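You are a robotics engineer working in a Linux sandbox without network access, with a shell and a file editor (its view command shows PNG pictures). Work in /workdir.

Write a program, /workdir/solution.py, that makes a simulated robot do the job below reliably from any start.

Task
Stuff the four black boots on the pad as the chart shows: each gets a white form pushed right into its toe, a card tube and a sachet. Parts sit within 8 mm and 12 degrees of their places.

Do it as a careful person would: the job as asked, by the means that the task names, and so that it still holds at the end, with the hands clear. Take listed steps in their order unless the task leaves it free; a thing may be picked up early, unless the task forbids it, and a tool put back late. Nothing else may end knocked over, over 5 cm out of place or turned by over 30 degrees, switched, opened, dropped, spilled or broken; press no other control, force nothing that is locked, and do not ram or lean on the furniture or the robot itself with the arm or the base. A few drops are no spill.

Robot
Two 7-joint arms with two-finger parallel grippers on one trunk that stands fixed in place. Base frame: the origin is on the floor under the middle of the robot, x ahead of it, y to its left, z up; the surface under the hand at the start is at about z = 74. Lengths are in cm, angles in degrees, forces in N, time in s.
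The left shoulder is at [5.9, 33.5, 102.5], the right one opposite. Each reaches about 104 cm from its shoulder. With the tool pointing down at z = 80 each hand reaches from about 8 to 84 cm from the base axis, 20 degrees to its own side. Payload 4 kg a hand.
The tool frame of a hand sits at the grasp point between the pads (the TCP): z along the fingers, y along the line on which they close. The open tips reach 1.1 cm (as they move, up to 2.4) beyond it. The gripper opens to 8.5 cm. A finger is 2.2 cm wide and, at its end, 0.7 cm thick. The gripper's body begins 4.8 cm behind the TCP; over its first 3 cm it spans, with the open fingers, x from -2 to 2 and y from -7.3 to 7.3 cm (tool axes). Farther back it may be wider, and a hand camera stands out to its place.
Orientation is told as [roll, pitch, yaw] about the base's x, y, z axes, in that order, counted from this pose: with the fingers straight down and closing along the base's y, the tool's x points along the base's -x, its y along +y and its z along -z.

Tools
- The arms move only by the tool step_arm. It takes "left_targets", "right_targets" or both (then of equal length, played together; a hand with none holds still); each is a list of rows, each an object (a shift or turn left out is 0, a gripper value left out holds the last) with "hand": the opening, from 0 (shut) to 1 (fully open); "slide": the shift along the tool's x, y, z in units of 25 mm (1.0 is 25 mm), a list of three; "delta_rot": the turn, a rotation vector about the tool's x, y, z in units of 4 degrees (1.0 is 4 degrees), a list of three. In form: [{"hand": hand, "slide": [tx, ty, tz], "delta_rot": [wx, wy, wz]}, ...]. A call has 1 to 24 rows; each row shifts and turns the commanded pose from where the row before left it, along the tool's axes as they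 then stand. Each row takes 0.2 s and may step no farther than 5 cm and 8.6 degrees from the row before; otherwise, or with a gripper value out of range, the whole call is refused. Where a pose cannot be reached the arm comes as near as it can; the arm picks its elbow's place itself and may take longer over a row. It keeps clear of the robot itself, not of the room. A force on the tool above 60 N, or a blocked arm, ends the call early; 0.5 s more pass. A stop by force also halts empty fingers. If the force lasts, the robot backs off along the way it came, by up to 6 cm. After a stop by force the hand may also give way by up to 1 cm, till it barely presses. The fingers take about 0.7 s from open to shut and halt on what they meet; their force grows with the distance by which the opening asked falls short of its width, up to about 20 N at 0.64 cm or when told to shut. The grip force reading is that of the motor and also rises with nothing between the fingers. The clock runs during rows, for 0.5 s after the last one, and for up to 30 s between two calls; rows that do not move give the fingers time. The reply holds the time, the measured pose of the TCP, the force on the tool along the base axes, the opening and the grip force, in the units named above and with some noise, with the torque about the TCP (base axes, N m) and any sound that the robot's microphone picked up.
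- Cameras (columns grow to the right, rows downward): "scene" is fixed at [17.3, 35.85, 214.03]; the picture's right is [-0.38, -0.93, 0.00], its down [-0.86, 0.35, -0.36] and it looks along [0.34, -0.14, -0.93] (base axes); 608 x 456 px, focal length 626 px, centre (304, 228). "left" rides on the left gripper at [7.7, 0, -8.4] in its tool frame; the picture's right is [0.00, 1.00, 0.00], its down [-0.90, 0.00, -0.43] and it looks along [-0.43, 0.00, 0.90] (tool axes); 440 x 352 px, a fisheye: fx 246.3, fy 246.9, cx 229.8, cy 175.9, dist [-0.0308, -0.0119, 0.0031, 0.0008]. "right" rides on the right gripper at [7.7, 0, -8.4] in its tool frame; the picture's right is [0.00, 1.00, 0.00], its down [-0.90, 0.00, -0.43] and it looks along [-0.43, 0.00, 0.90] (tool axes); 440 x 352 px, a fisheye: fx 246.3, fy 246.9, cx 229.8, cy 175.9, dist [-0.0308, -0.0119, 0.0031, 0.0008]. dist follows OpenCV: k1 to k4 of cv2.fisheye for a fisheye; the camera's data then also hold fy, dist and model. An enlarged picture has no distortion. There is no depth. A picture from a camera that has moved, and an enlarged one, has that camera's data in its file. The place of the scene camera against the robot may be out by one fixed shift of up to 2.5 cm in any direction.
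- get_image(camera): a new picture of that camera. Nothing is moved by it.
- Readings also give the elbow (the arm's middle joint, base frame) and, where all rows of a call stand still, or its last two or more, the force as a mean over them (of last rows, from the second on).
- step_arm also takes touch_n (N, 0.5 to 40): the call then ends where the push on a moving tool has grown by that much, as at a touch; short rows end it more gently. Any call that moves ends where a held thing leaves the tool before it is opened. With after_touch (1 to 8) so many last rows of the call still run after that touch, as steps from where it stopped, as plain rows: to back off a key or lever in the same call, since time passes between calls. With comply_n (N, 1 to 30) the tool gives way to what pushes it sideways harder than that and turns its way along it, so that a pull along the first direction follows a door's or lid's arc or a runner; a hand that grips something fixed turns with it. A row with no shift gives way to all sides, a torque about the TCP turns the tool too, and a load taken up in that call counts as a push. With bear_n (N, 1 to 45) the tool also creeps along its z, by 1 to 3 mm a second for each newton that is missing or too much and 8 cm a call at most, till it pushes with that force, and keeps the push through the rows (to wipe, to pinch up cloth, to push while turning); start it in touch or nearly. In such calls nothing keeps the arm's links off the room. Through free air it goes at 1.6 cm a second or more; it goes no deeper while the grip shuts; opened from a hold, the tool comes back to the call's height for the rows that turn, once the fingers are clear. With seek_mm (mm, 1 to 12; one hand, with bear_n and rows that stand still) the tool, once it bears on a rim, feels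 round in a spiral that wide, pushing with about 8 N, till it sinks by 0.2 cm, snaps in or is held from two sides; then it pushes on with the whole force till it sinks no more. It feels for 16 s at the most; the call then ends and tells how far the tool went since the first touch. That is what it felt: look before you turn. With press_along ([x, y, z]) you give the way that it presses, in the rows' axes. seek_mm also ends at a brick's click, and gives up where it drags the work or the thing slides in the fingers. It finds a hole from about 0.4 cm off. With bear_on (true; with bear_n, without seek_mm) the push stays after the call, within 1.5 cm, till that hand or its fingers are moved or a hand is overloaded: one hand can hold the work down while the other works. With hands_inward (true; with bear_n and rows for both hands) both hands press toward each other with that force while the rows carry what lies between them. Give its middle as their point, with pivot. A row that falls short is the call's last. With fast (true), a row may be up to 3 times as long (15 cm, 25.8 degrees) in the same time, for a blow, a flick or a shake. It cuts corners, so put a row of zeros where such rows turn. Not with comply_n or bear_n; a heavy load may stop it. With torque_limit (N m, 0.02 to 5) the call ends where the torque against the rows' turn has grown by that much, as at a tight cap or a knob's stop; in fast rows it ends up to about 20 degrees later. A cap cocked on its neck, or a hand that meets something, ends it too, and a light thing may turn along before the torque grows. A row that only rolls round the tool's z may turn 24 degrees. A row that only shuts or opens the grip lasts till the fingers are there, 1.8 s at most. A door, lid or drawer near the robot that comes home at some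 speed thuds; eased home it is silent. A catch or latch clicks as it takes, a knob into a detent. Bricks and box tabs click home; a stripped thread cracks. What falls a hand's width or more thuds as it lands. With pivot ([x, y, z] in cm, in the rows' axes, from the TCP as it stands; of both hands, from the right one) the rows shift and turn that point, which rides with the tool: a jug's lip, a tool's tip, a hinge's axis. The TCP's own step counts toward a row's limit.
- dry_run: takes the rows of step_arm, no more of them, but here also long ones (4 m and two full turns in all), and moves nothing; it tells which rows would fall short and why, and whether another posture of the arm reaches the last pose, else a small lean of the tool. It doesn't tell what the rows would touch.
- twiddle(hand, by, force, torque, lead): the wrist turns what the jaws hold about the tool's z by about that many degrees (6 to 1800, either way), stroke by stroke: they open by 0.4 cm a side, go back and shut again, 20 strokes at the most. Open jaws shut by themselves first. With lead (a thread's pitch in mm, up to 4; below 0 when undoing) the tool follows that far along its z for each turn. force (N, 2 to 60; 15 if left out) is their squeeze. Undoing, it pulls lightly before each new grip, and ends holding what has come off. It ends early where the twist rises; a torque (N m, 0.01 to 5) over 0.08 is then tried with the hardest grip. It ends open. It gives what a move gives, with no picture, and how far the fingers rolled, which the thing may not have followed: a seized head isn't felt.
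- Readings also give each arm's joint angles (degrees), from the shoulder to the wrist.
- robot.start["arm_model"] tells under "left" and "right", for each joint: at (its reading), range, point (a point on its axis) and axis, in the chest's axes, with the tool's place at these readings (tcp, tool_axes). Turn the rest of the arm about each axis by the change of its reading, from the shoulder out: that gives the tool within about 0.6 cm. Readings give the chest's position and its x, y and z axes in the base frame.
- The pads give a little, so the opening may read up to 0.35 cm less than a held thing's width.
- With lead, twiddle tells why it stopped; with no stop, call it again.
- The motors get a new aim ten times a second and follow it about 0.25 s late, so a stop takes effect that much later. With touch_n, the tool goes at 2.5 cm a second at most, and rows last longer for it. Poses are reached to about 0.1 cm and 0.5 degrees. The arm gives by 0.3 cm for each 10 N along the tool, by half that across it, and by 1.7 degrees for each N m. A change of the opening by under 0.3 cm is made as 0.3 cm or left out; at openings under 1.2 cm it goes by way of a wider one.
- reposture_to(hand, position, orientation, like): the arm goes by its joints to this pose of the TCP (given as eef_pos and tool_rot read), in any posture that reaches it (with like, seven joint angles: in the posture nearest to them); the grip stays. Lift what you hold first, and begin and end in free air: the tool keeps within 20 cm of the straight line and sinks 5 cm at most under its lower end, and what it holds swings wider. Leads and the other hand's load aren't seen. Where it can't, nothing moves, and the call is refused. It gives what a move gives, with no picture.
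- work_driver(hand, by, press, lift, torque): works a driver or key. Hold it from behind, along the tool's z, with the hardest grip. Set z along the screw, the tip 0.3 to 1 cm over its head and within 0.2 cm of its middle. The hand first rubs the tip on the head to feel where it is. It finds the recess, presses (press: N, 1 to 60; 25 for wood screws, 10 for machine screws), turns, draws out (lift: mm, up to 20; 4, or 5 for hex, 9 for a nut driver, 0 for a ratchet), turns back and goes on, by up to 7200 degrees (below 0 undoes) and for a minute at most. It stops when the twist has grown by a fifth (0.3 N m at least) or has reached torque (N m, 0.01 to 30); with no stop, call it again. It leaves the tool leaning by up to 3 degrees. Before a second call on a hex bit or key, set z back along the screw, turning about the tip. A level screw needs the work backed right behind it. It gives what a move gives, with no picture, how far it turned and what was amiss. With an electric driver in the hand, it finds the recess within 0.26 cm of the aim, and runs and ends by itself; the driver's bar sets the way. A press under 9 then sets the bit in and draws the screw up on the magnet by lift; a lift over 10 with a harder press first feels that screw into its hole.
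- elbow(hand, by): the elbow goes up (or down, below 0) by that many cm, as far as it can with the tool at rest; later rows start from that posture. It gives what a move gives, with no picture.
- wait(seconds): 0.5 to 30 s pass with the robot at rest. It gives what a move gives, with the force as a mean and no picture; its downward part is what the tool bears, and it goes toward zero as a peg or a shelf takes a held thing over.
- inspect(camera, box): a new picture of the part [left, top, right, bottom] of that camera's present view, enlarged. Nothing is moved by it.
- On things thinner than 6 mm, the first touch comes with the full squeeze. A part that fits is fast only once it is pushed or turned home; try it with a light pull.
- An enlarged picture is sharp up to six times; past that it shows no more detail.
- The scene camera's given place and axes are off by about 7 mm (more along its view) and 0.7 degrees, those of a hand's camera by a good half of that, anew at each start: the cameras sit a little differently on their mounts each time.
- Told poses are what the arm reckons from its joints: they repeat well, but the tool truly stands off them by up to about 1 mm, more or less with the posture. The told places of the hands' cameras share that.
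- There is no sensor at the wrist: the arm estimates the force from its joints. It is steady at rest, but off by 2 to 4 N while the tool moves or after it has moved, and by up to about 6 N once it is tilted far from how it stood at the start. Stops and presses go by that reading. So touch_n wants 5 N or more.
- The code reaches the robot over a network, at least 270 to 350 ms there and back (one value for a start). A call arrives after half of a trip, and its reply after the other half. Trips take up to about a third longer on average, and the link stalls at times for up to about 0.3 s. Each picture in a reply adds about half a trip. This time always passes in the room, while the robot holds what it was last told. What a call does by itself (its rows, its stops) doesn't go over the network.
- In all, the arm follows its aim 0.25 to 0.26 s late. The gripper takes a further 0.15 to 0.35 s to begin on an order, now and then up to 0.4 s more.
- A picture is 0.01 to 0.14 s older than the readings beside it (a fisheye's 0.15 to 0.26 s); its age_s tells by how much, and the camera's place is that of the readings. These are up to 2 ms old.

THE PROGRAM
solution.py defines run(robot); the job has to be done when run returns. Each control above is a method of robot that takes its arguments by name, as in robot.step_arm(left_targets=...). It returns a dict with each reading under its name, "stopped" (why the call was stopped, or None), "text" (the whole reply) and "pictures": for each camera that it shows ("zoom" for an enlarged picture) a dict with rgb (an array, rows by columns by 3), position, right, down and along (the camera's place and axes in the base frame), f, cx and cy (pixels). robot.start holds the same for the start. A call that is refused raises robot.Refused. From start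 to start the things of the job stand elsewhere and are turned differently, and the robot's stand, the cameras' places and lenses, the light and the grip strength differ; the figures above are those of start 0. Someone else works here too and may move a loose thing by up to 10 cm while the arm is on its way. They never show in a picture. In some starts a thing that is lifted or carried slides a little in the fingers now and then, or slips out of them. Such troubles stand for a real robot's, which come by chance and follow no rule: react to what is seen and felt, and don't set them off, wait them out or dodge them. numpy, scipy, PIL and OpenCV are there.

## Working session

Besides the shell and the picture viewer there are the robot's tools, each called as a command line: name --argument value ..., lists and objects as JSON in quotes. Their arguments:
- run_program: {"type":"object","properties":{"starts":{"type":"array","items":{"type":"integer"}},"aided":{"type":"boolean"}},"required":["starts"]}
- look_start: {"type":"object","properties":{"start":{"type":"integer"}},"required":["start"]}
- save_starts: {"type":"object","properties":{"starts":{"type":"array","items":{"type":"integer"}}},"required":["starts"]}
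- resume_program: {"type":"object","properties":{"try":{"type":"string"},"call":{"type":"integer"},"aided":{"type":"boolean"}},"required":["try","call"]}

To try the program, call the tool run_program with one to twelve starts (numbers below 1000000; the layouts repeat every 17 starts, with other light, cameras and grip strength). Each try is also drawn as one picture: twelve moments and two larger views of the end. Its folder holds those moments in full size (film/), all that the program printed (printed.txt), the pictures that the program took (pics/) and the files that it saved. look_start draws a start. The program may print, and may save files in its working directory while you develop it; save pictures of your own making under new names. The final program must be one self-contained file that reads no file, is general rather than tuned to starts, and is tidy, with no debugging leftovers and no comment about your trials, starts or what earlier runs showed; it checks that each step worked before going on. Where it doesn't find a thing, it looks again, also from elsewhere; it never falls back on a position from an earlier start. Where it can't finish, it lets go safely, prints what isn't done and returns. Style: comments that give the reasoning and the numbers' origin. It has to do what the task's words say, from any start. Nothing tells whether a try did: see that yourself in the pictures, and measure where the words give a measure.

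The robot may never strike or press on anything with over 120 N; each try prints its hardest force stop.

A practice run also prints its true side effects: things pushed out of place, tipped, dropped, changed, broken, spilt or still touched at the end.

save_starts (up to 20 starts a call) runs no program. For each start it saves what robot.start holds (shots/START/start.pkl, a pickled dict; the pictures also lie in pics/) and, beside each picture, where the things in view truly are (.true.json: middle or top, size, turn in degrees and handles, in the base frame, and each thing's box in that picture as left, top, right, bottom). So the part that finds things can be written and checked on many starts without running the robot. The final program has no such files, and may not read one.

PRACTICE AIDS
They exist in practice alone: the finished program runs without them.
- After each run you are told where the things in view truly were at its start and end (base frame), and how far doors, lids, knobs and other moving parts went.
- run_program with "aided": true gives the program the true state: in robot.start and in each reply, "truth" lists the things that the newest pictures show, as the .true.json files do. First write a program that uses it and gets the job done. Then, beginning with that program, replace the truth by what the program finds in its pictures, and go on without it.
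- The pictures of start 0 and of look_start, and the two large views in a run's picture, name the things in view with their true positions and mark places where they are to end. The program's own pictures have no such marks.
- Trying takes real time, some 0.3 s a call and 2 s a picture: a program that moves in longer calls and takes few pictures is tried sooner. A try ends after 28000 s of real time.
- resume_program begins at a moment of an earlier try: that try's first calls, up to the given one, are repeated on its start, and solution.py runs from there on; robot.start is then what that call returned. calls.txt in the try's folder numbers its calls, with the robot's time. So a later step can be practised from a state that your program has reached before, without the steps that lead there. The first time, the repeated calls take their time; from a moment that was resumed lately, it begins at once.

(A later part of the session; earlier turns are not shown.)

```bash
cd /workdir && cat src/d_view.py
```

```text
# ---------------------------------------------------------------- pictures

CAMERA = shift(7.7, 0, -8.4) @ spin(-25.56 * Y) @ spin(90 * Z)  # the hand camera in the tool frame, as told
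PINHOLE = (1 / 3, 2 / 15, 17 / 315, 62 / 2835)  # an enlarged picture as a fisheye: the tangent's series


def pick(mask, pixels):
    u, v = np.moveaxis(pixels.round().astype(int), -1, 0)
    return mask[v.clip(0, mask.shape[0] - 1), u.clip(0, mask.shape[1] - 1)]


class View:
    """A hand camera's picture. The mount corrects the camera's told place; white is the table's colour."""

    def __init__(self, picture, gap, mount=np.eye(4), white=160.0):
        self.rgb, self.gap = picture["rgb"], gap
        axes = np.c_[picture["right"], picture["down"], picture["along"]]
        self.told = pose(Rotation.from_matrix(axes).as_matrix(), picture["position"])
        self.focal = np.array([picture["f"], picture.get("fy", picture["f"])])
        self.centre = np.array([picture["cx"], picture["cy"]])
        self.lens = np.r_[picture.get("dist", PINHOLE)[::-1], 1]
        self.adjust(mount, white)

    def adjust(self, mount, white):
        self.camera = self.told @ mount
        self.free = self.unhidden()
        # Tones put the table at 200; the square root evens out grain and contrast from black leather to white pulp.
        tone = 200 * np.sqrt((self.rgb + 2.0) / white)
        self.glare = gaussian_filter(self.rgb.max(-1), 1) >= 251  # a channel is at its end, so the colour is lost
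        tone[self.glare] = tone[self.glare].max(-1, keepdims=True)
        grey = tone.mean(-1, keepdims=True)
        self.tone = np.float32(gaussian_filter(grey, (0.7, 0.7, 0)) + gaussian_filter(tone - grey, (1.1, 1.1, 0)))

    @property
    def eye(self):
        return self.camera[:3, 3]

    def project(self, points):
        """The pixels of points in the base frame, by OpenCV's fisheye model."""
        p = (points - self.eye) @ self.camera[:3, :3]
        r = np.hypot(p[..., 0], p[..., 1]) + 1e-9
        angle = np.minimum(np.arctan2(r, p[..., 2]), 1.4)
        return self.centre + self.focal * p[..., :2] * (angle * np.polyval(self.lens, angle ** 2) / r)[..., None]

    def rays(self, pixels):
        """Unit rays in the camera's own axes."""
        q = (pixels - self.centre) / self.focal
        r = angle = norm(q)[..., None] + 1e-9
        for _ in range(8):
            angle = r / np.polyval(self.lens, angle ** 2)
        return np.concatenate([np.sin(angle) * q / r, np.cos(angle)], -1)

    def unhidden(self):
        """The pixels that show the room: not the hand, the picture's border or the fisheye's black corners."""
        mask = np.zeros(self.rgb.shape[:2], np.uint8)
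        cv2.circle(mask, tuple(self.centre.astype(int).tolist()), 238, 1, -1)  # the radius of the lens's circle
        mask[:2] = mask[-2:] = mask[:, :2] = mask[:, -2:] = 0
        g, r = self.gap / 2, tip_reach(self.gap)
        # Corners of a finger, of its links and of the palm, in the tool frame, as they show in the camera.
        pieces = [[(1.1, g, r), (1.1, g + 0.7, r), (1.1, g + 1.35, r - 1.1), (1.1, g + 1.35, r - 3.8),
                   (1.1, g, r - 3.8)],
                  [(1.4, g, r - 3.7), (1.4, g + 2, r - 3.7), (1.4, g + 3.3, r - 4.6), (1.95, 0.3, -6.5),
                   (1.95, g + 0.1, r - 4.2), (1.4, 6.5 + 0.22 * g, -6.3), (2.0, 5, -8)],
                  [(2.1, 0, -4.7), (2.1, 2.5, -4.7), (2.1, 4, -8), (2.1, 0, -8)]]
        for piece, side in itertools.product(pieces, (-1, 1)):
            corners = np.vstack([np.multiply(piece, (front, side, 1)) for front in (-1, 1)])
            pixels = self.project(put(self.told @ inv(CAMERA), corners))
            cv2.fillConvexPoly(mask, cv2.convexHull(pixels.round().astype(np.int32)), 0)
        return cv2.erode(mask, np.ones((5, 5), np.uint8)) > 0

    def behind(self, points):
        """The same view without what a convex thing with these points hides."""
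        view, hidden = copy.copy(self), np.zeros(self.free.shape, np.uint8)
        cv2.fillConvexPoly(hidden, cv2.convexHull(self.project(points).round().astype(np.int32)), 1)
        view.free = self.free & (cv2.dilate(hidden, np.ones((11, 11), np.uint8)) == 0)
        return view

    def shows(self, pixels):
        return pick(self.free, pixels)

    def sample(self, pixels):
        q = pixels.astype(np.float32).reshape(len(pixels), -1, 2)
        return cv2.remap(self.tone, q, None, cv2.INTER_LINEAR, borderMode=cv2.BORDER_REPLICATE).reshape(
            *pixels.shape[:-1], 3)


# Things are found by their outlines. An outline is an array of edge elements, each four vectors: a point, the
# edge's direction, a step to one side (as far as the colour there holds), and a cue: how that side differs,
# as weights on the red, green and blue tones. The weights bring a usual edge to a contrast of 5 to 20.
LIGHTER, EITHER = np.full(3, 1 / 3), np.zeros(3)
BLUER = np.array([-1.5, 0, 1.5])  # pulp is 3 % bluer than the table, in shadow too
BROWNER = -0.2 * BLUER


def pulp_colour(glare, *sides):
    """How much more like pulp the tones inside an outline are than those outside it, from -1 to 1.

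    Blue less red is -1 to 4 on the table, as the light's colour changes over it; so the table just outside sets the
    level. A form lies 3 to 6.5 above that, the chart over 9. Where glare takes its colour, it is still lighter than
    the shadow round it.
    """
    red, green, blue = np.moveaxis(sides, -1, 0)
    level = np.median((blue - red)[1], -1, keepdims=True).clip(-1, 4)
    inside, outside = np.interp(blue - red - level, (0, 2, 7, 9.5), (0, 1, 1, 0)) * np.interp(green, (120, 150), (0, 1))
    return np.where(glare, np.clip((green[0] - green[1]) / 8, -1, 1), inside - outside)


def outline(points, side, cue, along=None):
    """Edge elements at the points of a curve."""
    points = np.asarray(points, float)
    along = np.gradient(points, axis=0) if along is None else along
    return np.stack(np.broadcast_arrays(points, unit(along), side, cue), 1)


def segment(a, b, side, cue, n=6):
    """Edge elements on the line from a to b."""
    return outline(np.linspace(a, b, n + 2)[1:-1], side, cue, np.subtract(b, a))


def carried(M, edges):
    """The outline of a thing at the pose M."""
    out = edges.copy()
    out[:, :3] = edges[:, :3] @ M[:3, :3].T
    out[:, 0] += M[:3, 3]
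    return out


def seen_as(shape, M, view):
    """shape(eye) gives the outline that an eye sees, both in the thing's own frame."""
    return shape(put(inv(M), view.eye))


def in_picture(view, edges):
    """The elements' pixels, and unit steps along them and across them toward their cue's side."""
    point, along, side, _ = edges.transpose(1, 0, 2)
    at = view.project(point)
    along = unit(view.project(point + 0.05 * along) - at)
    across = along[:, ::-1] * (1, -1)
    return at, along, across * np.where(dot(view.project(point + 0.1 * side) - at, across) < 0, -1, 1)[:, None]


def contrast(view, cue, a, b, along=np.zeros((1, 1, 2))):
    """How far the tones at the pixels a differ from those at b as the cues say (elements by rows)."""
    step = np.mean([view.sample(a + d) - view.sample(b + d) for d in along], 0)
    either = ~cue.any(1)[:, None] | (cue == BLUER).all(1)[:, None] & pick(view.glare, a)
    return np.where(either, abs(step.mean(-1)), dot(step, cue[:, None])) * (view.shows(a) & view.shows(b))


def find_edges(view, edges, reach):
    """For each element the nearest clear edge in the picture: its normal, its pixel and a weight (0: none)."""
    at, along, across = in_picture(view, edges)
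    offsets = np.arange(-reach, reach + 0.1, 0.5)
    a, b = (at[:, None] + (offsets + k)[:, None] * across[:, None] for k in (1, -1))
    found = contrast(view, edges[:, 3], a, b, [k * along[:, None] for k in (-1.5, 0, 1.5)])
    before, peak, after, offsets = found[:, :-2], found[:, 1:-1], found[:, 2:], offsets[1:-1]
    weight = np.where((peak >= before) & (peak > after) & (peak > 1.5), peak / (abs(peak) + 6), 0)  # grain: up to 1.5
    best = (weight * np.exp(-0.7 * (offsets / reach) ** 2)).argmax(1)
    before, peak, after, weight = (a[np.arange(len(best)), best] for a in (before, peak, after, weight))
    offset = offsets[best] + 0.25 * np.clip((after - before) / (2 * peak - before - after + 1e-6), -1, 1)
    return across, at + offset[:, None] * across, weight * view.shows(at)


def search(shape, views, attitudes, middle, extent, step, colour):
    """Slide a shape over a grid round the middle (x, y) in each attitude. Gives (score, pose), the best first."""
    grid = np.array(list(itertools.product(*(np.arange(-e, e + 0.01, step) for e in extent), [0]))) + (*middle[:2], 0)
    blocks = np.unique((grid - grid[0]) // 12, axis=0, return_inverse=True)[1].ravel()  # an outline holds over 12 cm
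    total, count = np.zeros((2, len(attitudes), len(grid)))
    for (k, A), view, block in itertools.product(enumerate(attitudes), views, range(blocks.max() + 1)):
        spots = grid[blocks == block]
        edges = carried(A, seen_as(shape, shift(*spots.mean(0)) @ A, view))
        edges = edges[edges[:, 3].any(1) & (norm(edges[:, 2]) > 0.25)]
        edges = edges[::1 + len(edges) // 45]
        if len(edges):
            a, b = (view.project(spots[:, None] + edges[:, 0] + sign * edges[:, 2]) for sign in (1, -1))
            shown, glare, a, b = view.shows(a) & view.shows(b), pick(view.glare, a), view.sample(a), view.sample(b)
            agrees = colour(glare, a, b) if colour else np.clip(dot(a - b, edges[:, 3]) / 4, -1, 1)
            worth = 0.03 + unit(view.eye - spots - edges[:, 0].mean(0))[:, 2] ** 8  # from above, less is hidden
            total[k, blocks == block] += worth * (shown * agrees).mean(1)
            count[k, blocks == block] += worth * shown.mean(1)
    scores = total / (count + 0.06)  # a glimpse counts for less than a full view
    found, best = [], scores.max(0)
    while best.max() > 0.1 and len(found) < 12:
        i = best.argmax()
        found.append((best[i], shift(*grid[i]) @ attitudes[scores[:, i].argmax()]))
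        best[norm(grid - grid[i]) < 4] = 0
    return found


def fit(shape, views, guess, spread, pivot):
    """Move a shape's outline onto the edges in the views. Gives its pose and how well it then matches.

    spread says how far the thing may be from the guess, in cm along and degrees about the pivot's axes.
    """
    scale, rest = np.diag(spread)[np.nonzero(spread)], inv(pivot) @ guess

    def placed(x):
        change, M = x @ scale, np.tile(np.eye(4), (*x.shape[:-1], 1, 1))
        M[..., :3, :3], M[..., :3, 3] = Rotation.from_rotvec(change[..., 3:], degrees=True).as_matrix(), change[..., :3]
        return pivot @ M @ rest

    def outlines(M):
        seen = [(view, seen_as(shape, M, view)) for view in views]
        return [(view, edges) for view, edges in seen if len(edges)]

    def settle(x):
        for reach in (5, 3, 2):  # pixels
            M = placed(x)
            seen = [(view, edges[:, 0], *find_edges(view, carried(M, edges), reach)) for view, edges in outlines(M)]

            def misses(dx):
                M = placed(x + dx)
                return np.concatenate([weight * dot(view.project(put(M, points)) - pixels, across)
                                       for view, points, across, pixels, weight in seen] + [0.4 * (x + dx)])

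            x = x + least_squares(misses, 0 * x, loss="cauchy", f_scale=reach / 6, max_nfev=10).x
        return placed(x), match(shape, views, placed(x))

    # Shadows and seams give false edges, so the whole range is tried roughly before the best places are settled.
    tries = np.random.default_rng(0).uniform(-1.2, 1.2, (min(3000, 40 ** len(scale)), len(scale)))
    poses, rough = placed(tries), np.zeros(len(tries))
    for view, edges in outlines(guess):
        edges = edges[::1 + len(edges) // 70]
        across = 2 * in_picture(view, carried(guess, edges))[2][:, None]
        at = view.project((poses[:, :3, :3] @ edges[:, 0].T + poses[:, :3, 3:]).transpose(2, 0, 1))
        found = contrast(view, edges[:, 3], at + across, at - across)
        rough += (found / (abs(found) + 10)).mean(0)
    starts = [0 * tries[0]]
    for _ in range(3):
        starts.append(tries[rough.argmax()])
        rough[norm(tries - starts[-1]) < 0.35] = -9
    return max(map(settle, starts), key=lambda result: result[1])


def match(shape, views, M):
    """How well the pictures bear out the shape at this pose, from 0 to 1."""
    scores = []
    for view in views:
        edges = carried(M, seen_as(shape, M, view))
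        if len(edges):
            across, pixels, weight = find_edges(view, edges, 2.5)
            at = view.project(edges[:, 0])
            scores += list((np.minimum(2 * weight, 1) * np.exp(-dot(at - pixels, across) ** 2 / 2))[view.shows(at)])
    return sum(scores) / max(len(scores), 16)


def pad_edges():
    """The edges of the open hand's pads as its own camera sees them, in the tool frame."""
    face, tip = 4.26, tip_reach(OPEN)
    inner, outer, root = face + 0.11, face + 0.635, tip - 3.74  # the light plate behind the dark rubber
    edges = np.vstack([segment((1.1, inner, tip - 0.3), (1.1, inner, root), Y, LIGHTER, 8),
                       segment((1.1, outer, tip - 1.4), (1.1, outer, root), -Y, LIGHTER),
                       segment((1.1, inner, root), (1.1, outer, root), Z, LIGHTER, 4),
                       segment((-1.1, face, tip - 0.3), (-1.1, face, root), -X, LIGHTER, 8),
                       segment((1, face, tip), (-1, face, tip), Z, LIGHTER)])
    return np.vstack([edges, carried(np.diag([1, -1, 1, 1]), edges)])


def matched_rays(views):
    """Rows of two views' numbers and their rays to a feature that both show."""
    sift = cv2.SIFT_create(contrastThreshold=0.02, enable_precise_upscale=True)
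    found, pairs = [], []
    for view in views:
        grey = cv2.cvtColor(view.rgb, cv2.COLOR_RGB2GRAY)
        grey = cv2.resize(grey, None, fx=2, fy=2, interpolation=cv2.INTER_CUBIC)
        keys, looks = sift.detectAndCompute(grey, view.free.astype(np.uint8).repeat(2, 0).repeat(2, 1))
        found.append((view.rays(np.array([k.pt for k in keys]).reshape(-1, 2) / 2 - 0.25), looks))
    for i, j in itertools.combinations(range(len(views)), 2):
        if norm(views[i].eye - views[j].eye) > 3 and min(len(found[i][0]), len(found[j][0])) > 2:
            for a, b in cv2.BFMatcher().knnMatch(found[i][1], found[j][1], k=2):
                if a.distance < 0.7 * b.distance:  # Lowe's ratio test
                    pairs.append([i, j, *found[i][0][a.queryIdx], *found[j][0][a.trainIdx]])
    return np.array(pairs).reshape(-1, 8)


def calibrate(views):
    """A camera's true seat on its mount and the table's colour in it, from several views with the hand open.

    Rays to a far feature must meet, which settles the camera's turn; the finger pads must show where they are,
    which settles its place.
    """
    pairs, told = matched_rays(views), np.array([view.told for view in views])

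    def mount(x):
        return shift(*x[:3]) @ spin(x[3:])

    def ray_misses(x, pairs):
        A, B = ((told @ mount(x))[pairs[:, k].astype(int)] for k in (0, 1))
        a, b = dot(A[:, :3, :3], pairs[:, None, 2:5]), dot(B[:, :3, :3], pairs[:, None, 5:])
        across_a, across_b = (np.cross(B[:, :3, 3] - A[:, :3, 3], ray) for ray in (a, b))
        return views[0].focal[0] * dot(across_a, b) / np.hypot(norm(across_a), norm(across_b))  # pixels

    hand = copy.copy(views[0])  # in the mean of all views only the fingers stay sharp
    hand.tone, hand.free = np.mean([view.tone for view in views], 0), np.ones_like(hand.free)
    pads = carried(hand.told @ inv(CAMERA), pad_edges())
    x = np.zeros(6)
    for limit, reach in ((6, 0), (2, 0), (1.5, 3), (1, 2)):  # pixels
        good = pairs[abs(ray_misses(x, pairs)) < limit]
        hand.camera = hand.told @ mount(x)
        if reach == 3:  # the pads may be 25 pixels from where they are expected, so they are searched for first
            moved = fit(lambda eye: pads, [hand], np.eye(4), (0.6, 0.6, 0.6, 0, 0, 0), hand.told)[0]
            x[:3] -= moved[:3, 3] @ hand.told[:3, :3]
            hand.camera = hand.told @ mount(x)
        across, pixels, weight = find_edges(hand, pads, max(reach, 2))

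        def misses(x):
            hand.camera = hand.told @ mount(x)
            on_pads = (reach > 0) * weight * dot(hand.project(pads[:, 0]) - pixels, across)
            # The rays' errors go together (they are the arm's), so their number must not outvote the pads.
            return np.r_[ray_misses(x, good) * min(1, 10 / np.sqrt(len(good) + 1)), on_pads, 0.5 * x]

        x = least_squares(misses, x, loss="soft_l1", f_scale=0.3).x
    return mount(x), table_colour(views)


def table_colour(views):
    """The commonest light colour on a grid over the table."""
    grid = np.array(list(itertools.product(range(34, 90), range(-60, 80), [TABLE])))
    colours = []
    for view in views:
        pixels = view.project(grid)
        u, v = pixels[view.shows(pixels)].round().astype(int).T
        colours.append(gaussian_filter(view.rgb + 2.0, (1.5, 1.5, 0))[v, u])
    colours = np.vstack(colours)
    colours = colours[colours[:, 1] > 0.7 * np.percentile(colours[:, 1], 85)]
    blue = colours[:, 2] / colours[:, 0]
    for width in (0.06, 0.03, 0.015, 0.015):
        alike = abs(blue - np.median(blue)) < width
        colours, blue = colours[alike], blue[alike]
    return colours.mean(0)
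```

```bash
cd /workdir && cat src/e_shapes.py src/f_things.py
```

```text
# ---------------------------------------------------------------- the things' shapes, measured in pictures

def ring(a, b, z, side, cue, n=36):
    """An ellipse round the z axis; side is the step outward."""
    t = np.arange(n) * 360 / n
    along = np.c_[-a * sin(t), b * cos(t), 0 * t]
    return outline(np.c_[a * cos(t), b * sin(t), z + 0 * t], side * unit(np.cross(along, Z)), cue, along)


# A form is a thin shell, open below and behind. Its frame lies on the table, x toward the tip. Each rib, from the
# cut rear edge to the tip, gives the x and z of its feet, the x and z of its crest, and its half width.
RIBS = [(-2.5, 0.2, -8.0, 9.35, 3.33), (-1.15, 0.2, -4.6, 6.35, 3.23), (1.0, 0.25, -1.3, 4.55, 3.13),
        (3.5, 0.25, 3.5, 3.8, 2.9), (5.45, 0.3, 6.55, 2.95, 2.7), (6.3, 0.35, 7.9, 0.5, 2.4)]


def form_surface():
    foot_x, foot_z, crest_x, crest_z, width = PchipInterpolator(range(6), RIBS)(np.linspace(0, 5, 21)).T[..., None]
    t = np.linspace(2, 178, 31)
    aside, rise = np.sign(cos(t)) * abs(cos(t)) ** 0.87, sin(t) ** 0.87  # a little squarer than an ellipse
    return np.stack([foot_x + (crest_x - foot_x) * rise ** 0.53, width * aside, foot_z + (crest_z - foot_z) * rise], -1)


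FORM = form_surface()
FORM_NORMALS = unit(np.cross(np.gradient(FORM, axis=1), np.gradient(FORM, axis=0)))
FORM_FOOT = np.array([-3.3, 0, 0.4])  # between its rear lower corners
FORM_ARCH = outline(FORM[0], -0.3 * FORM_NORMALS[0], LIGHTER)  # its rear edge, from behind and against a boot


def form_outline(eye):
    """Where the shell turns away from the eye, and those of its free edges that face it."""
    sight = unit(eye - FORM)
    facing, forward = dot(FORM_NORMALS, sight), unit(np.gradient(FORM, axis=0))
    points, inward, along = [], [], []
    for f, S, N in ((facing, FORM, FORM_NORMALS), (facing.T, FORM.swapaxes(0, 1), FORM_NORMALS.swapaxes(0, 1))):
        i, j = np.nonzero(f[:, 1:] * f[:, :-1] < 0)  # where the surface turns away
        s = (f[i, j] / (f[i, j] - f[i, j + 1]))[:, None]
        points.append(S[i, j] + s * (S[i, j + 1] - S[i, j]))
        inward.append(-N[i, j] - s * (N[i, j + 1] - N[i, j]))
        along.append(np.cross(inward[-1], eye - points[-1]))
    outside, below = facing > 0, eye[2] < 0
    cut = dot(forward[0], sight[0]) < -0.3  # where the rear edge shows its brown cut face
    for where, into, shown in ((np.s_[:, 0], FORM[:, 1] - FORM[:, 0], outside[:, 0] != below),
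                               (np.s_[:, -1], FORM[:, -2] - FORM[:, -1], outside[:, -1] != below),
                               (np.s_[-1, ::2], -forward[-1, ::2], outside[-1, ::2] != below),
                               (np.s_[0], forward[0], (outside[0] | below) & ~cut)):
        points.append(FORM[where][shown])
        inward.append(into[shown])
        along.append(np.gradient(FORM[where], axis=0)[shown])
    points, inward, along = np.vstack(points), unit(np.vstack(inward)), np.vstack(along)
    behind = dot(eye - FORM[0, 15], (-0.88, 0, -0.47)) > -0.5 * abs(eye[1])  # the plane of the rear edge
    cut &= outside[0] | behind
    rear, out, round_ = FORM[0][cut], FORM_NORMALS[0][cut], np.gradient(FORM[0], axis=0)[cut]
    return np.vstack([outline(points, 1.5 * inward, BLUER, along), outline(points, 0.5 * inward, EITHER, along),
                      outline(rear, -0.1 * out, BROWNER - LIGHTER / 2, round_)])


def boot_rim(out, side):
    """A line round a boot's mouth, so far outside the middle of its piping. It rises toward both ends.

    A boot's frame lies under the middle of its length, at floor level, x toward the toe.
    """
    rim = ring(6.06 + out, 3.73 + out, 91.02, side, LIGHTER, 48)
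    c = rim[:, 0, 0] / (6.06 + out)
    rim[:, 0] += np.c_[-6.85 + 0 * c, 0 * c, 0.74 * c ** 2 + 0.35 * c]
    return rim[c > -0.99]


# The pull tab stands at the back of the mouth, and tells the heel's end from the toe's.
TAB = np.vstack([segment((-12.67, 0.67 * k, 92), (-13.13, 0.67 * k, 93.9), 0.3 * k * Y, LIGHTER, 4) for k in (-1, 1)]
                + [segment((-13.13, -0.67, 93.9), (-13.13, 0.67, 93.9), 0.2 * (Z - X), LIGHTER, 3)])
MOUTH = np.vstack([boot_rim(0, 0.6), TAB])
TUBE_OUT, TUBE_IN, TUBE_LONG = 2.76, 2.485, 16.0  # its radii and its length
TUBE_END = np.vstack([ring(2.8, 2.8, TUBE_LONG, -0.1, EITHER), ring(2.47, 2.47, TUBE_LONG, 0.1, LIGHTER)])  # in a boot


def tube_outline(eye):
    """A tube's frame lies in its lower end."""
    edges = []
    for z, facing in ((0, eye[2] < 0), (TUBE_LONG, eye[2] > TUBE_LONG)):
        outer = ring(TUBE_OUT, TUBE_OUT, z, -0.4, BROWNER, 28)
        near = dot(eye[:2] - outer[:, 0, :2], outer[:, 0, :2]) > 0
        if facing:
            outer[near, 2] /= 4
            outer[near, 3] = LIGHTER  # the cut end against the wall
            far = ring(TUBE_IN, TUBE_IN, TUBE_LONG - z, 0.2, EITHER, 28)  # as far as it shows through the bore
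            through = eye + (far[:, 0] - eye) * (z - eye[2]) / (TUBE_LONG - z - eye[2])
            edges += [outer, ring(TUBE_IN, TUBE_IN, z, 0.1, LIGHTER, 28), far[norm(through[:, :2]) < TUBE_IN - 0.15]]
        else:
            outer[:, 2] = 0.4 * np.sign(TUBE_LONG / 2 - z) * Z
            edges.append(outer[near])
    away = norm(eye[:2])
    for k in (-1, 1) if away > TUBE_OUT + 1 else ():
        a = np.degrees(np.arctan2(eye[1], eye[0]) + k * np.arccos(TUBE_OUT / away))
        out = np.array([cos(a), sin(a), 0])
        edges.append(segment(TUBE_OUT * out, TUBE_OUT * out + TUBE_LONG * Z, -0.6 * out, BROWNER, 13))
    return np.vstack(edges)


SLOTS = [(x, y) for x in (-3.58, 3.58) for y in (-2.46, 2.46)]  # in the sachets' rack; each is 4.26 by 1


def rack_outline(eye):
    """The rack's frame lies on the table, x along its slots."""
    a, b, top = 6.95, 4.47, 2.16  # half its length, half its width, its height
    edges = []
    for x, y in SLOTS:
        mirror = np.diag([np.sign(x), np.sign(y), 1, 1])
        end, flank = np.where(put(mirror, eye)[:2] > (a, b), 0, top)  # of a side that shows, the foot is the outline
        quarter = [segment((a, 0, end), (a, b, end), -0.6 * X, BROWNER, 4),
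                   segment((0, b, flank), (a, b, flank), -0.6 * Y, BROWNER, 6)]
        edges += [carried(mirror, e) for e in quarter]
        for k in (-1, 1):
            edges += [segment((x - 2.13, y + 0.5 * k, top), (x + 2.13, y + 0.5 * k, top), 0.1 * k * Y, LIGHTER, 4),
                      segment((x + 2.13 * k, y - 0.5, top), (x + 2.13 * k, y + 0.5, top), 0.1 * k * X, LIGHTER, 2)]
    return np.vstack(edges)


# The chart is a white board of 42 by 30 cm that leans back by 30 degrees. Its frame lies under its lower edge.
BOARD = np.array([(0, -21, 0.4), (0, 21, 0.4), (15, 21, 26.4), (15, -21, 26.4)])
CHART = np.vstack([segment(a, b, 0.5 * unit(c - b), LIGHTER, 14)
                   for a, b, c in zip(BOARD, np.roll(BOARD, 1, 0), np.roll(BOARD, 2, 0))])
# A sachet is a pillow of 4 x 0.8 x 5.2 cm. Its frame lies in its lower seam, x along that.
PILLOW = np.array([*itertools.product((-2, 2), [0], (0, 5.2)),
                   *itertools.product((-0.8, 0.8), (-0.36, 0.36), (1.3, 3.9))])


def sachet_outline(eye):
    """The hull of its corners, as the eye sees them."""
    sight = unit(2.6 * Z - eye)
    seen = (PILLOW - eye) @ axes_along(sight, np.roll(sight, 1) * (1, -1, 2))
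    corners = PILLOW[cv2.convexHull(np.float32(seen[:, :2] / seen[:, 2:]), returnPoints=False)[:, 0]]
    edges = []
    for a, b in zip(corners, np.roll(corners, 1, 0)):
        across = np.cross(b - a, sight)
        inward = unit(across) * np.sign(dot(across, 2.6 * Z - a))
        edges += [segment(a, b, step * inward, cue, 1 + int(1.5 * norm(across)))
                  for step, cue in ((0.35, BLUER), (0.2, EITHER))]
    return np.vstack(edges)


# ---------------------------------------------------------------- the things

def turned(rest, yaws):
    """A resting attitude, turned about the vertical by each of the yaws."""
    return [spin(yaw * Z) @ rest for yaw in yaws]


def resting(height, roll=0, pitch=0):
    return shift(z=TABLE + height) @ spin(pitch * Y) @ spin(roll * X)


class Thing:
    """Something on the table. Its class tells how it looks and lies, and how much room it takes."""
    shape = colour = None
    standing, fallen = [], []  # attitudes: the usual ones, and groups of those in which it may land if dropped
    wobble = 0  # degrees by which it may lie off a fallen attitude
    middle, hull, apart = (0, 0, 0), None, 0  # points in its own frame; two finds nearer than apart are one thing
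    hint, sure = 0.5, 0.5  # the search score worth a fit, and the match that settles it: above those of false finds

    def __init__(self, M):
        self.pose, self.score = M, 0
        self.grip = self.in_hand = self.taken_at = None

    @property
    def name(self):
        return type(self).__name__.lower()

    @property
    def centre(self):
        return put(self.pose, self.middle)

    @property
    def upright(self):
        return self.pose[2, 2] > 0.97

    def columns(self):
        """The room that it takes, as upright columns (x, y, radius, top)."""
        points = put(self.pose, self.hull)
        return np.c_[points[:, :2], np.full(len(points), 0.4), points[:, 2]]

    def refit(self, views, spread=1.0, lenience=1.0):
        """Follow the thing to where the views show it. False if they do not show it nearby."""
        turn = 0 if self.upright and len(self.standing) == 1 else 6 * spread
        tilt = 0 if self.upright or len(views) < 2 else self.wobble  # one view tells no depth
        freedom = (spread, spread, tilt / 20, tilt, tilt, turn)
        M, self.score = fit(self.shape, views, self.pose, freedom, shift(*self.centre))
        if shown := self.score >= lenience * self.sure:
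            self.pose = M
        return shown

    def confirm(self, views):
        """Whether a find of the search holds up to a fit in the first, and best, of the views."""
        return self.refit(views[:4], 1.2)


class Form(Thing):
    shape, colour = staticmethod(form_outline), staticmethod(pulp_colour)
    standing = turned(resting(0), range(-45, 46, 15))
    # On its feet, on its back or on either side. It is much alike from both ends, so each way round is a group.
    fallen = [turned(rest, range(yaw, yaw + 180, 15)) for yaw in (-90, 90)
              for rest in (resting(0), resting(5.4, 180, 23), resting(4.5, 132, 16), resting(4.5, -132, 16))]
    wobble, middle, hull, apart = 5, (0, 0, 3), FORM[::4, ::5].reshape(-1, 3), 6
    hint, sure = 0.33, 0.36

    def confirm(self, views):
        """White on white has weak edges, so a weaker match will do if the colour holds there too.

        Its flanks take colour from their neighbours, which shifts the search by up to 2.5 cm.
        """
        self.refit(views[:4], 2.2, 0.94)
        return self.refit(views[:4], 1.2, 0.94) and any(
            score > 0.25 for score, _ in search(self.shape, views, [self.pose], (0, 0), (0, 0), 1, self.colour))


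class Tube(Thing):
    shape = staticmethod(tube_outline)
    standing = [resting(0)]
    fallen = [standing, turned(resting(TUBE_OUT, 0, 90) @ shift(z=-8), range(0, 180, 12))]
    middle, apart = (0, 0, 8), 5
    hull = np.array([(2.6 * cos(a), 2.6 * sin(a), z) for a in range(0, 360, 30) for z in (0, 4, 8, 12, 16)])
    hint = 0.4

    def columns(self):
        return np.insert(put(self.pose, [TUBE_LONG * Z]), 2, 2.9, 1) if self.upright else super().columns()

    def alike(self):
        """The poses that are the same as its own."""
        ends = np.eye(4), shift(z=TUBE_LONG) @ spin(180 * X)
        return [self.pose @ end @ spin(yaw * Z) for end in ends for yaw in YAWS]


class Sachet(Thing):
    shape = staticmethod(sachet_outline)
    # The height of its middle, roll and pitch: flat on the table or the rack; propped against the rack; upright in a
    # slot or on the rack; aslant in a slot; on a long edge, on the table or the rack.
    fallen = [turned(resting(height, roll, pitch) @ shift(z=-2.6), range(0, 360 if (roll + pitch) % 90 else 180, 15))
              for height, roll, pitch in ((0.4, 90, 0), (2.6, 90, 0), (1.8, 55, 0), (2.9, 0, 0), (4.8, 0, 0),
                                          (3.6, 0, 30), (3.4, 0, 60), (2.1, 0, 90), (4.2, 0, 90))]
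    wobble, middle, apart = 12, (0, 0, 2.6), 2.5
    hull = np.array(list(itertools.product((-1.8, -0.6, 0.6, 1.8), [0], (0.2, 2.6, 5.2))))
    hint, sure = 0.44, 0.55
    racked = False  # it stands in its slot untouched, so that the rack tells its pose

    def alike(self):
        ends = np.eye(4), shift(z=5.2) @ spin(180 * X)
        return [self.pose @ end @ spin(yaw * Z) for end in ends for yaw in (0, 180)]


class Rack(Thing):
    shape = staticmethod(rack_outline)
    standing = turned(resting(0), range(0, 180, 12))
    fallen = [standing]
    middle, apart = (0, 0, 2), 8
    hull = np.array(list(itertools.product(np.linspace(-6.8, 6.8, 9), np.linspace(-4.3, 4.3, 6), (0, 2.2))))
    hint, sure = 0.6, 0.47

    def sachets(self, view):
        """The sachets in the slots: a slot with none shows dark wood."""
        pixels = view.project(put(self.pose, [[(x + d, y, 2.4) for d in (-0.8, 0, 0.8)] for x, y in SLOTS]))
        tone = view.sample(pixels).mean(1)
        filled = (tone[:, 2] - tone[:, 0] > -14) & (tone[:, 1] > 130) & view.shows(pixels).all(1)  # not brown, not dark
        sachets = [Sachet(self.pose @ shift(x, y, 0.45)) for (x, y), there in zip(SLOTS, filled) if there]
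        for sachet in sachets:
            sachet.racked = True
        return sachets


class Chart(Thing):
    shape = staticmethod(lambda eye: CHART)
    standing = turned(resting(0), range(-18, 19, 3))
    middle, apart = (4, 0, 7), 20
    hint, sure = 0.5, 0.6

    def confirm(self, views):
        """Its last line of print may draw the search 2 cm off."""
        return self.refit(views, 2.5) and self.refit(views)

    def columns(self):
        steps = np.array([(x + 1.5, y, 3 + 1.73 * x) for x in np.arange(0, 15, 1.5) for y in np.arange(-19.5, 20, 3)])
        return np.insert(put(self.pose, steps), 2, 2, 1)


HEEL = shift(-8.33, 0, 77.85) @ spin(1.65 * Y)  # a tube's place in a boot: the insole slopes forward a little


def tongue_height(x):
    """The top of a form's tongue sinks as the form slides down from the heel into the toe."""
    return np.interp(x, (-10.2, -8.8, -6.5, -3.9), (87.7, 87.15, 86.4, 85.95))


class Boot(Thing):
    shape = staticmethod(lambda eye: MOUTH)
    standing = turned(np.eye(4), range(-30, 31, 15))
    middle, apart = (-6.85, 0, 91), 8
    hull = np.array(list(itertools.product((-13, 0, 13), (-5, 5), (75, 85))))
    hint = 0.55

    def __init__(self, M):
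        super().__init__(M)
        self.mark = None  # the pose in which it is found, and has to end
        self.tube = self.insole = None  # the tube in it, and the picture of the insole through that while it is empty
        self.served, self.nudges = False, 0  # whether a sachet has been let go over it, and how often it was righted
        self.flaw = None

    def columns(self):
        # x, radius and top of the shaft, the pull tab and the vamp
        own = np.array([(-6.6, 3.9, 90.9), (-9.3, 3.3, 91.3), (-3.9, 3.3, 91.3), (-11.5, 1.5, 91.4), (-13, 0.8, 94.1),
                        (1, 4.7, 85), (6, 5, 82), (9, 4.5, 81)])
        return np.c_[put(self.pose, own[:, :1] * X)[:, :2], own[:, 1:]]

    def sharpen(self, view):
        """Against a light ground the piping shows its outer edge, against a dark one its inner edge or both."""
        light = view.sample(view.project(put(self.pose, boot_rim(0.7, 1)[:, :1]))).mean((1, 2)) > 145
        edges = np.vstack([boot_rim(0.08, 1)[light], boot_rim(-0.09, 1)[~light], boot_rim(0.18, -1)[~light], TAB])
        self.pose = fit(lambda eye: edges, [view], self.pose, (0.3, 0.3, 0, 0, 0, 2), shift(*self.centre))[0]

    def form_at(self, x, z, pitch):
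        """A form's pose with its rear lower corners at x, z in the boot's frame, nose down by pitch."""
        return self.pose @ shift(x, 0, z) @ spin(pitch * Y) @ shift(*-FORM_FOOT)

    def is_choked(self, view):
        """Whether a form sticks in the shaft. Its walls then show at the sides, which are else dark lining."""
        sides = list(itertools.product(np.arange(-8, -4, 0.1), (-2.45, -2.3, -2.15, 2.15, 2.3, 2.45), [91]))
        tone = view.sample(view.project(put(self.pose, sides))).mean(-1)
        return tone.max() > 125  # the lining is under 100, pulp over 150

    def stuck_form(self, views):
        """The form that sticks in the shaft: it has its tip on the insole at some pitch, or is wedged higher up."""
        views = [copy.copy(view) for view in views]
        for view in views:
            view.tone = np.maximum(view.tone, 110)  # this blots out the boot's own edges
        stands = [(-7.5, 77.5 + 0.15 * pitch, pitch) for pitch in range(30, 100, 10)] + [(-9, 92, 62), (-9.5, 95, 62)]
        M, score = max((fit(lambda eye: FORM_ARCH, views, M, (0.8, 0.8, 0.8, 6, 5, 12),
                            pose(self.pose[:3, :3], put(M, (-4, 0, 4))))
                        for M in itertools.starmap(self.form_at, stands)), key=lambda result: result[1])
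        require(score > 0.55, "what sticks in the boot cannot be made out")
        return Form(M)

    def tongue(self, view):
        """The x of a form's rear edge in the boot, a step from dark to light along its middle; or None."""
        x = np.arange(-11.5, -2.4, 0.05)
        line = np.c_[x, 0 * x, tongue_height(x)]
        lines = put(self.pose, [line + y * Y for y in (-0.8, -0.4, 0, 0.4, 0.8)])
        tone = view.sample(view.project(lines)).mean((0, 2))
        step = tone[12:] - tone[:-12]  # white pulp against the lining makes 60 or more, the insole's print under 20
        return np.average(x[6:-6], weights=np.maximum(step - 0.8 * step.max(), 0)) if step.max() > 35 else None

    def see_tube(self, view):
        """The tube whose upper end shows in the boot, or None."""
        for height in (0, 0.8):  # it may have come down on its sachet
            guess = shift(z=height) @ self.pose @ HEEL
            M, score = fit(lambda eye: TUBE_END, [view], guess, (1.6, 0.8, 0.4, 0, 0, 0), self.pose)
            if score > 0.68:  # halfway between a tube's end (0.87) and the seams of an empty boot (0.5)
                return Tube(M)

    def has_sachet(self, zoom):
        """Deep in the tube a sachet is no brighter than the insole's print, so the empty tube's picture is kept."""
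        steps = np.linspace(-1.7, 1.7, 69)
        grid = put(self.pose @ HEEL, np.stack(np.meshgrid(steps, steps, [0]), -1)[:, :, 0])
        insole = gaussian_filter(zoom.sample(zoom.project(grid)).mean(-1), 2)
        if self.insole is None:
            self.insole = insole
        # Grain alone leaves a correlation of over 0.86; a sachet hides so much of the print that it falls below 0.77.
        same = cv2.matchTemplate(self.insole, insole[8:-8, 8:-8], cv2.TM_CCOEFF_NORMED).max()
        return same < (0.87 if self.served else 0.8)

    def sachet_lean(self, zoom):
        """How far the sachet's top is from the tube's axis, as a vector, if it leans by over 8 degrees; else None.

        Its top seam is then a sharp step from light to dark (22 or more; the print gives 16), well off the axis.
        """
        along, across = np.meshgrid(np.linspace(-1.6, 1.6, 31), np.linspace(-1.8, 1.8, 73))
        seams = []
        for M in (self.tube.pose @ spin(yaw * Z) for yaw in range(0, 360, 4)):
            tone = zoom.sample(zoom.project(put(M, np.stack([along, across, 5 + 0 * along], -1))))
            tone = gaussian_filter(tone.mean(-1), (0.6, 1))
            step = np.percentile(tone[:-4] - tone[4:], 40, axis=1)
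            seams.append((step.max(), across[step.argmax() + 2, 0], M[:3, 1]))
        step, aside, way = max(seams, key=first)
        return aside * way if step > 19 and aside > 0.78 else None  # 0.78 over its height of 5.2 is 8.5 degrees


def spot(kind, views, middle, extent, groups=None):
    """The things of a kind that the views show within the extent round the middle, the surest first."""
    things = []
    for attitudes in groups or [kind.standing]:
        for score, M in search(kind.shape, views, attitudes, middle, extent, 0.9, kind.colour):
            thing = kind(M)
            showing = [view for view in views if view.shows(view.project(thing.centre))]
            showing.sort(key=lambda view: -unit(view.eye - thing.centre)[2])
            if score > kind.hint and showing and thing.confirm(showing) and thing.centre[2] > TABLE:
                things.append(thing)
    found = []
    for thing in sorted(things, key=lambda thing: -thing.score - 0.1 * (thing.pose[2, 2] > 0.999)):  # plumb is likelier
        if all(norm(thing.centre - other.centre) > kind.apart for other in found):
            found.append(thing)
    return found
```

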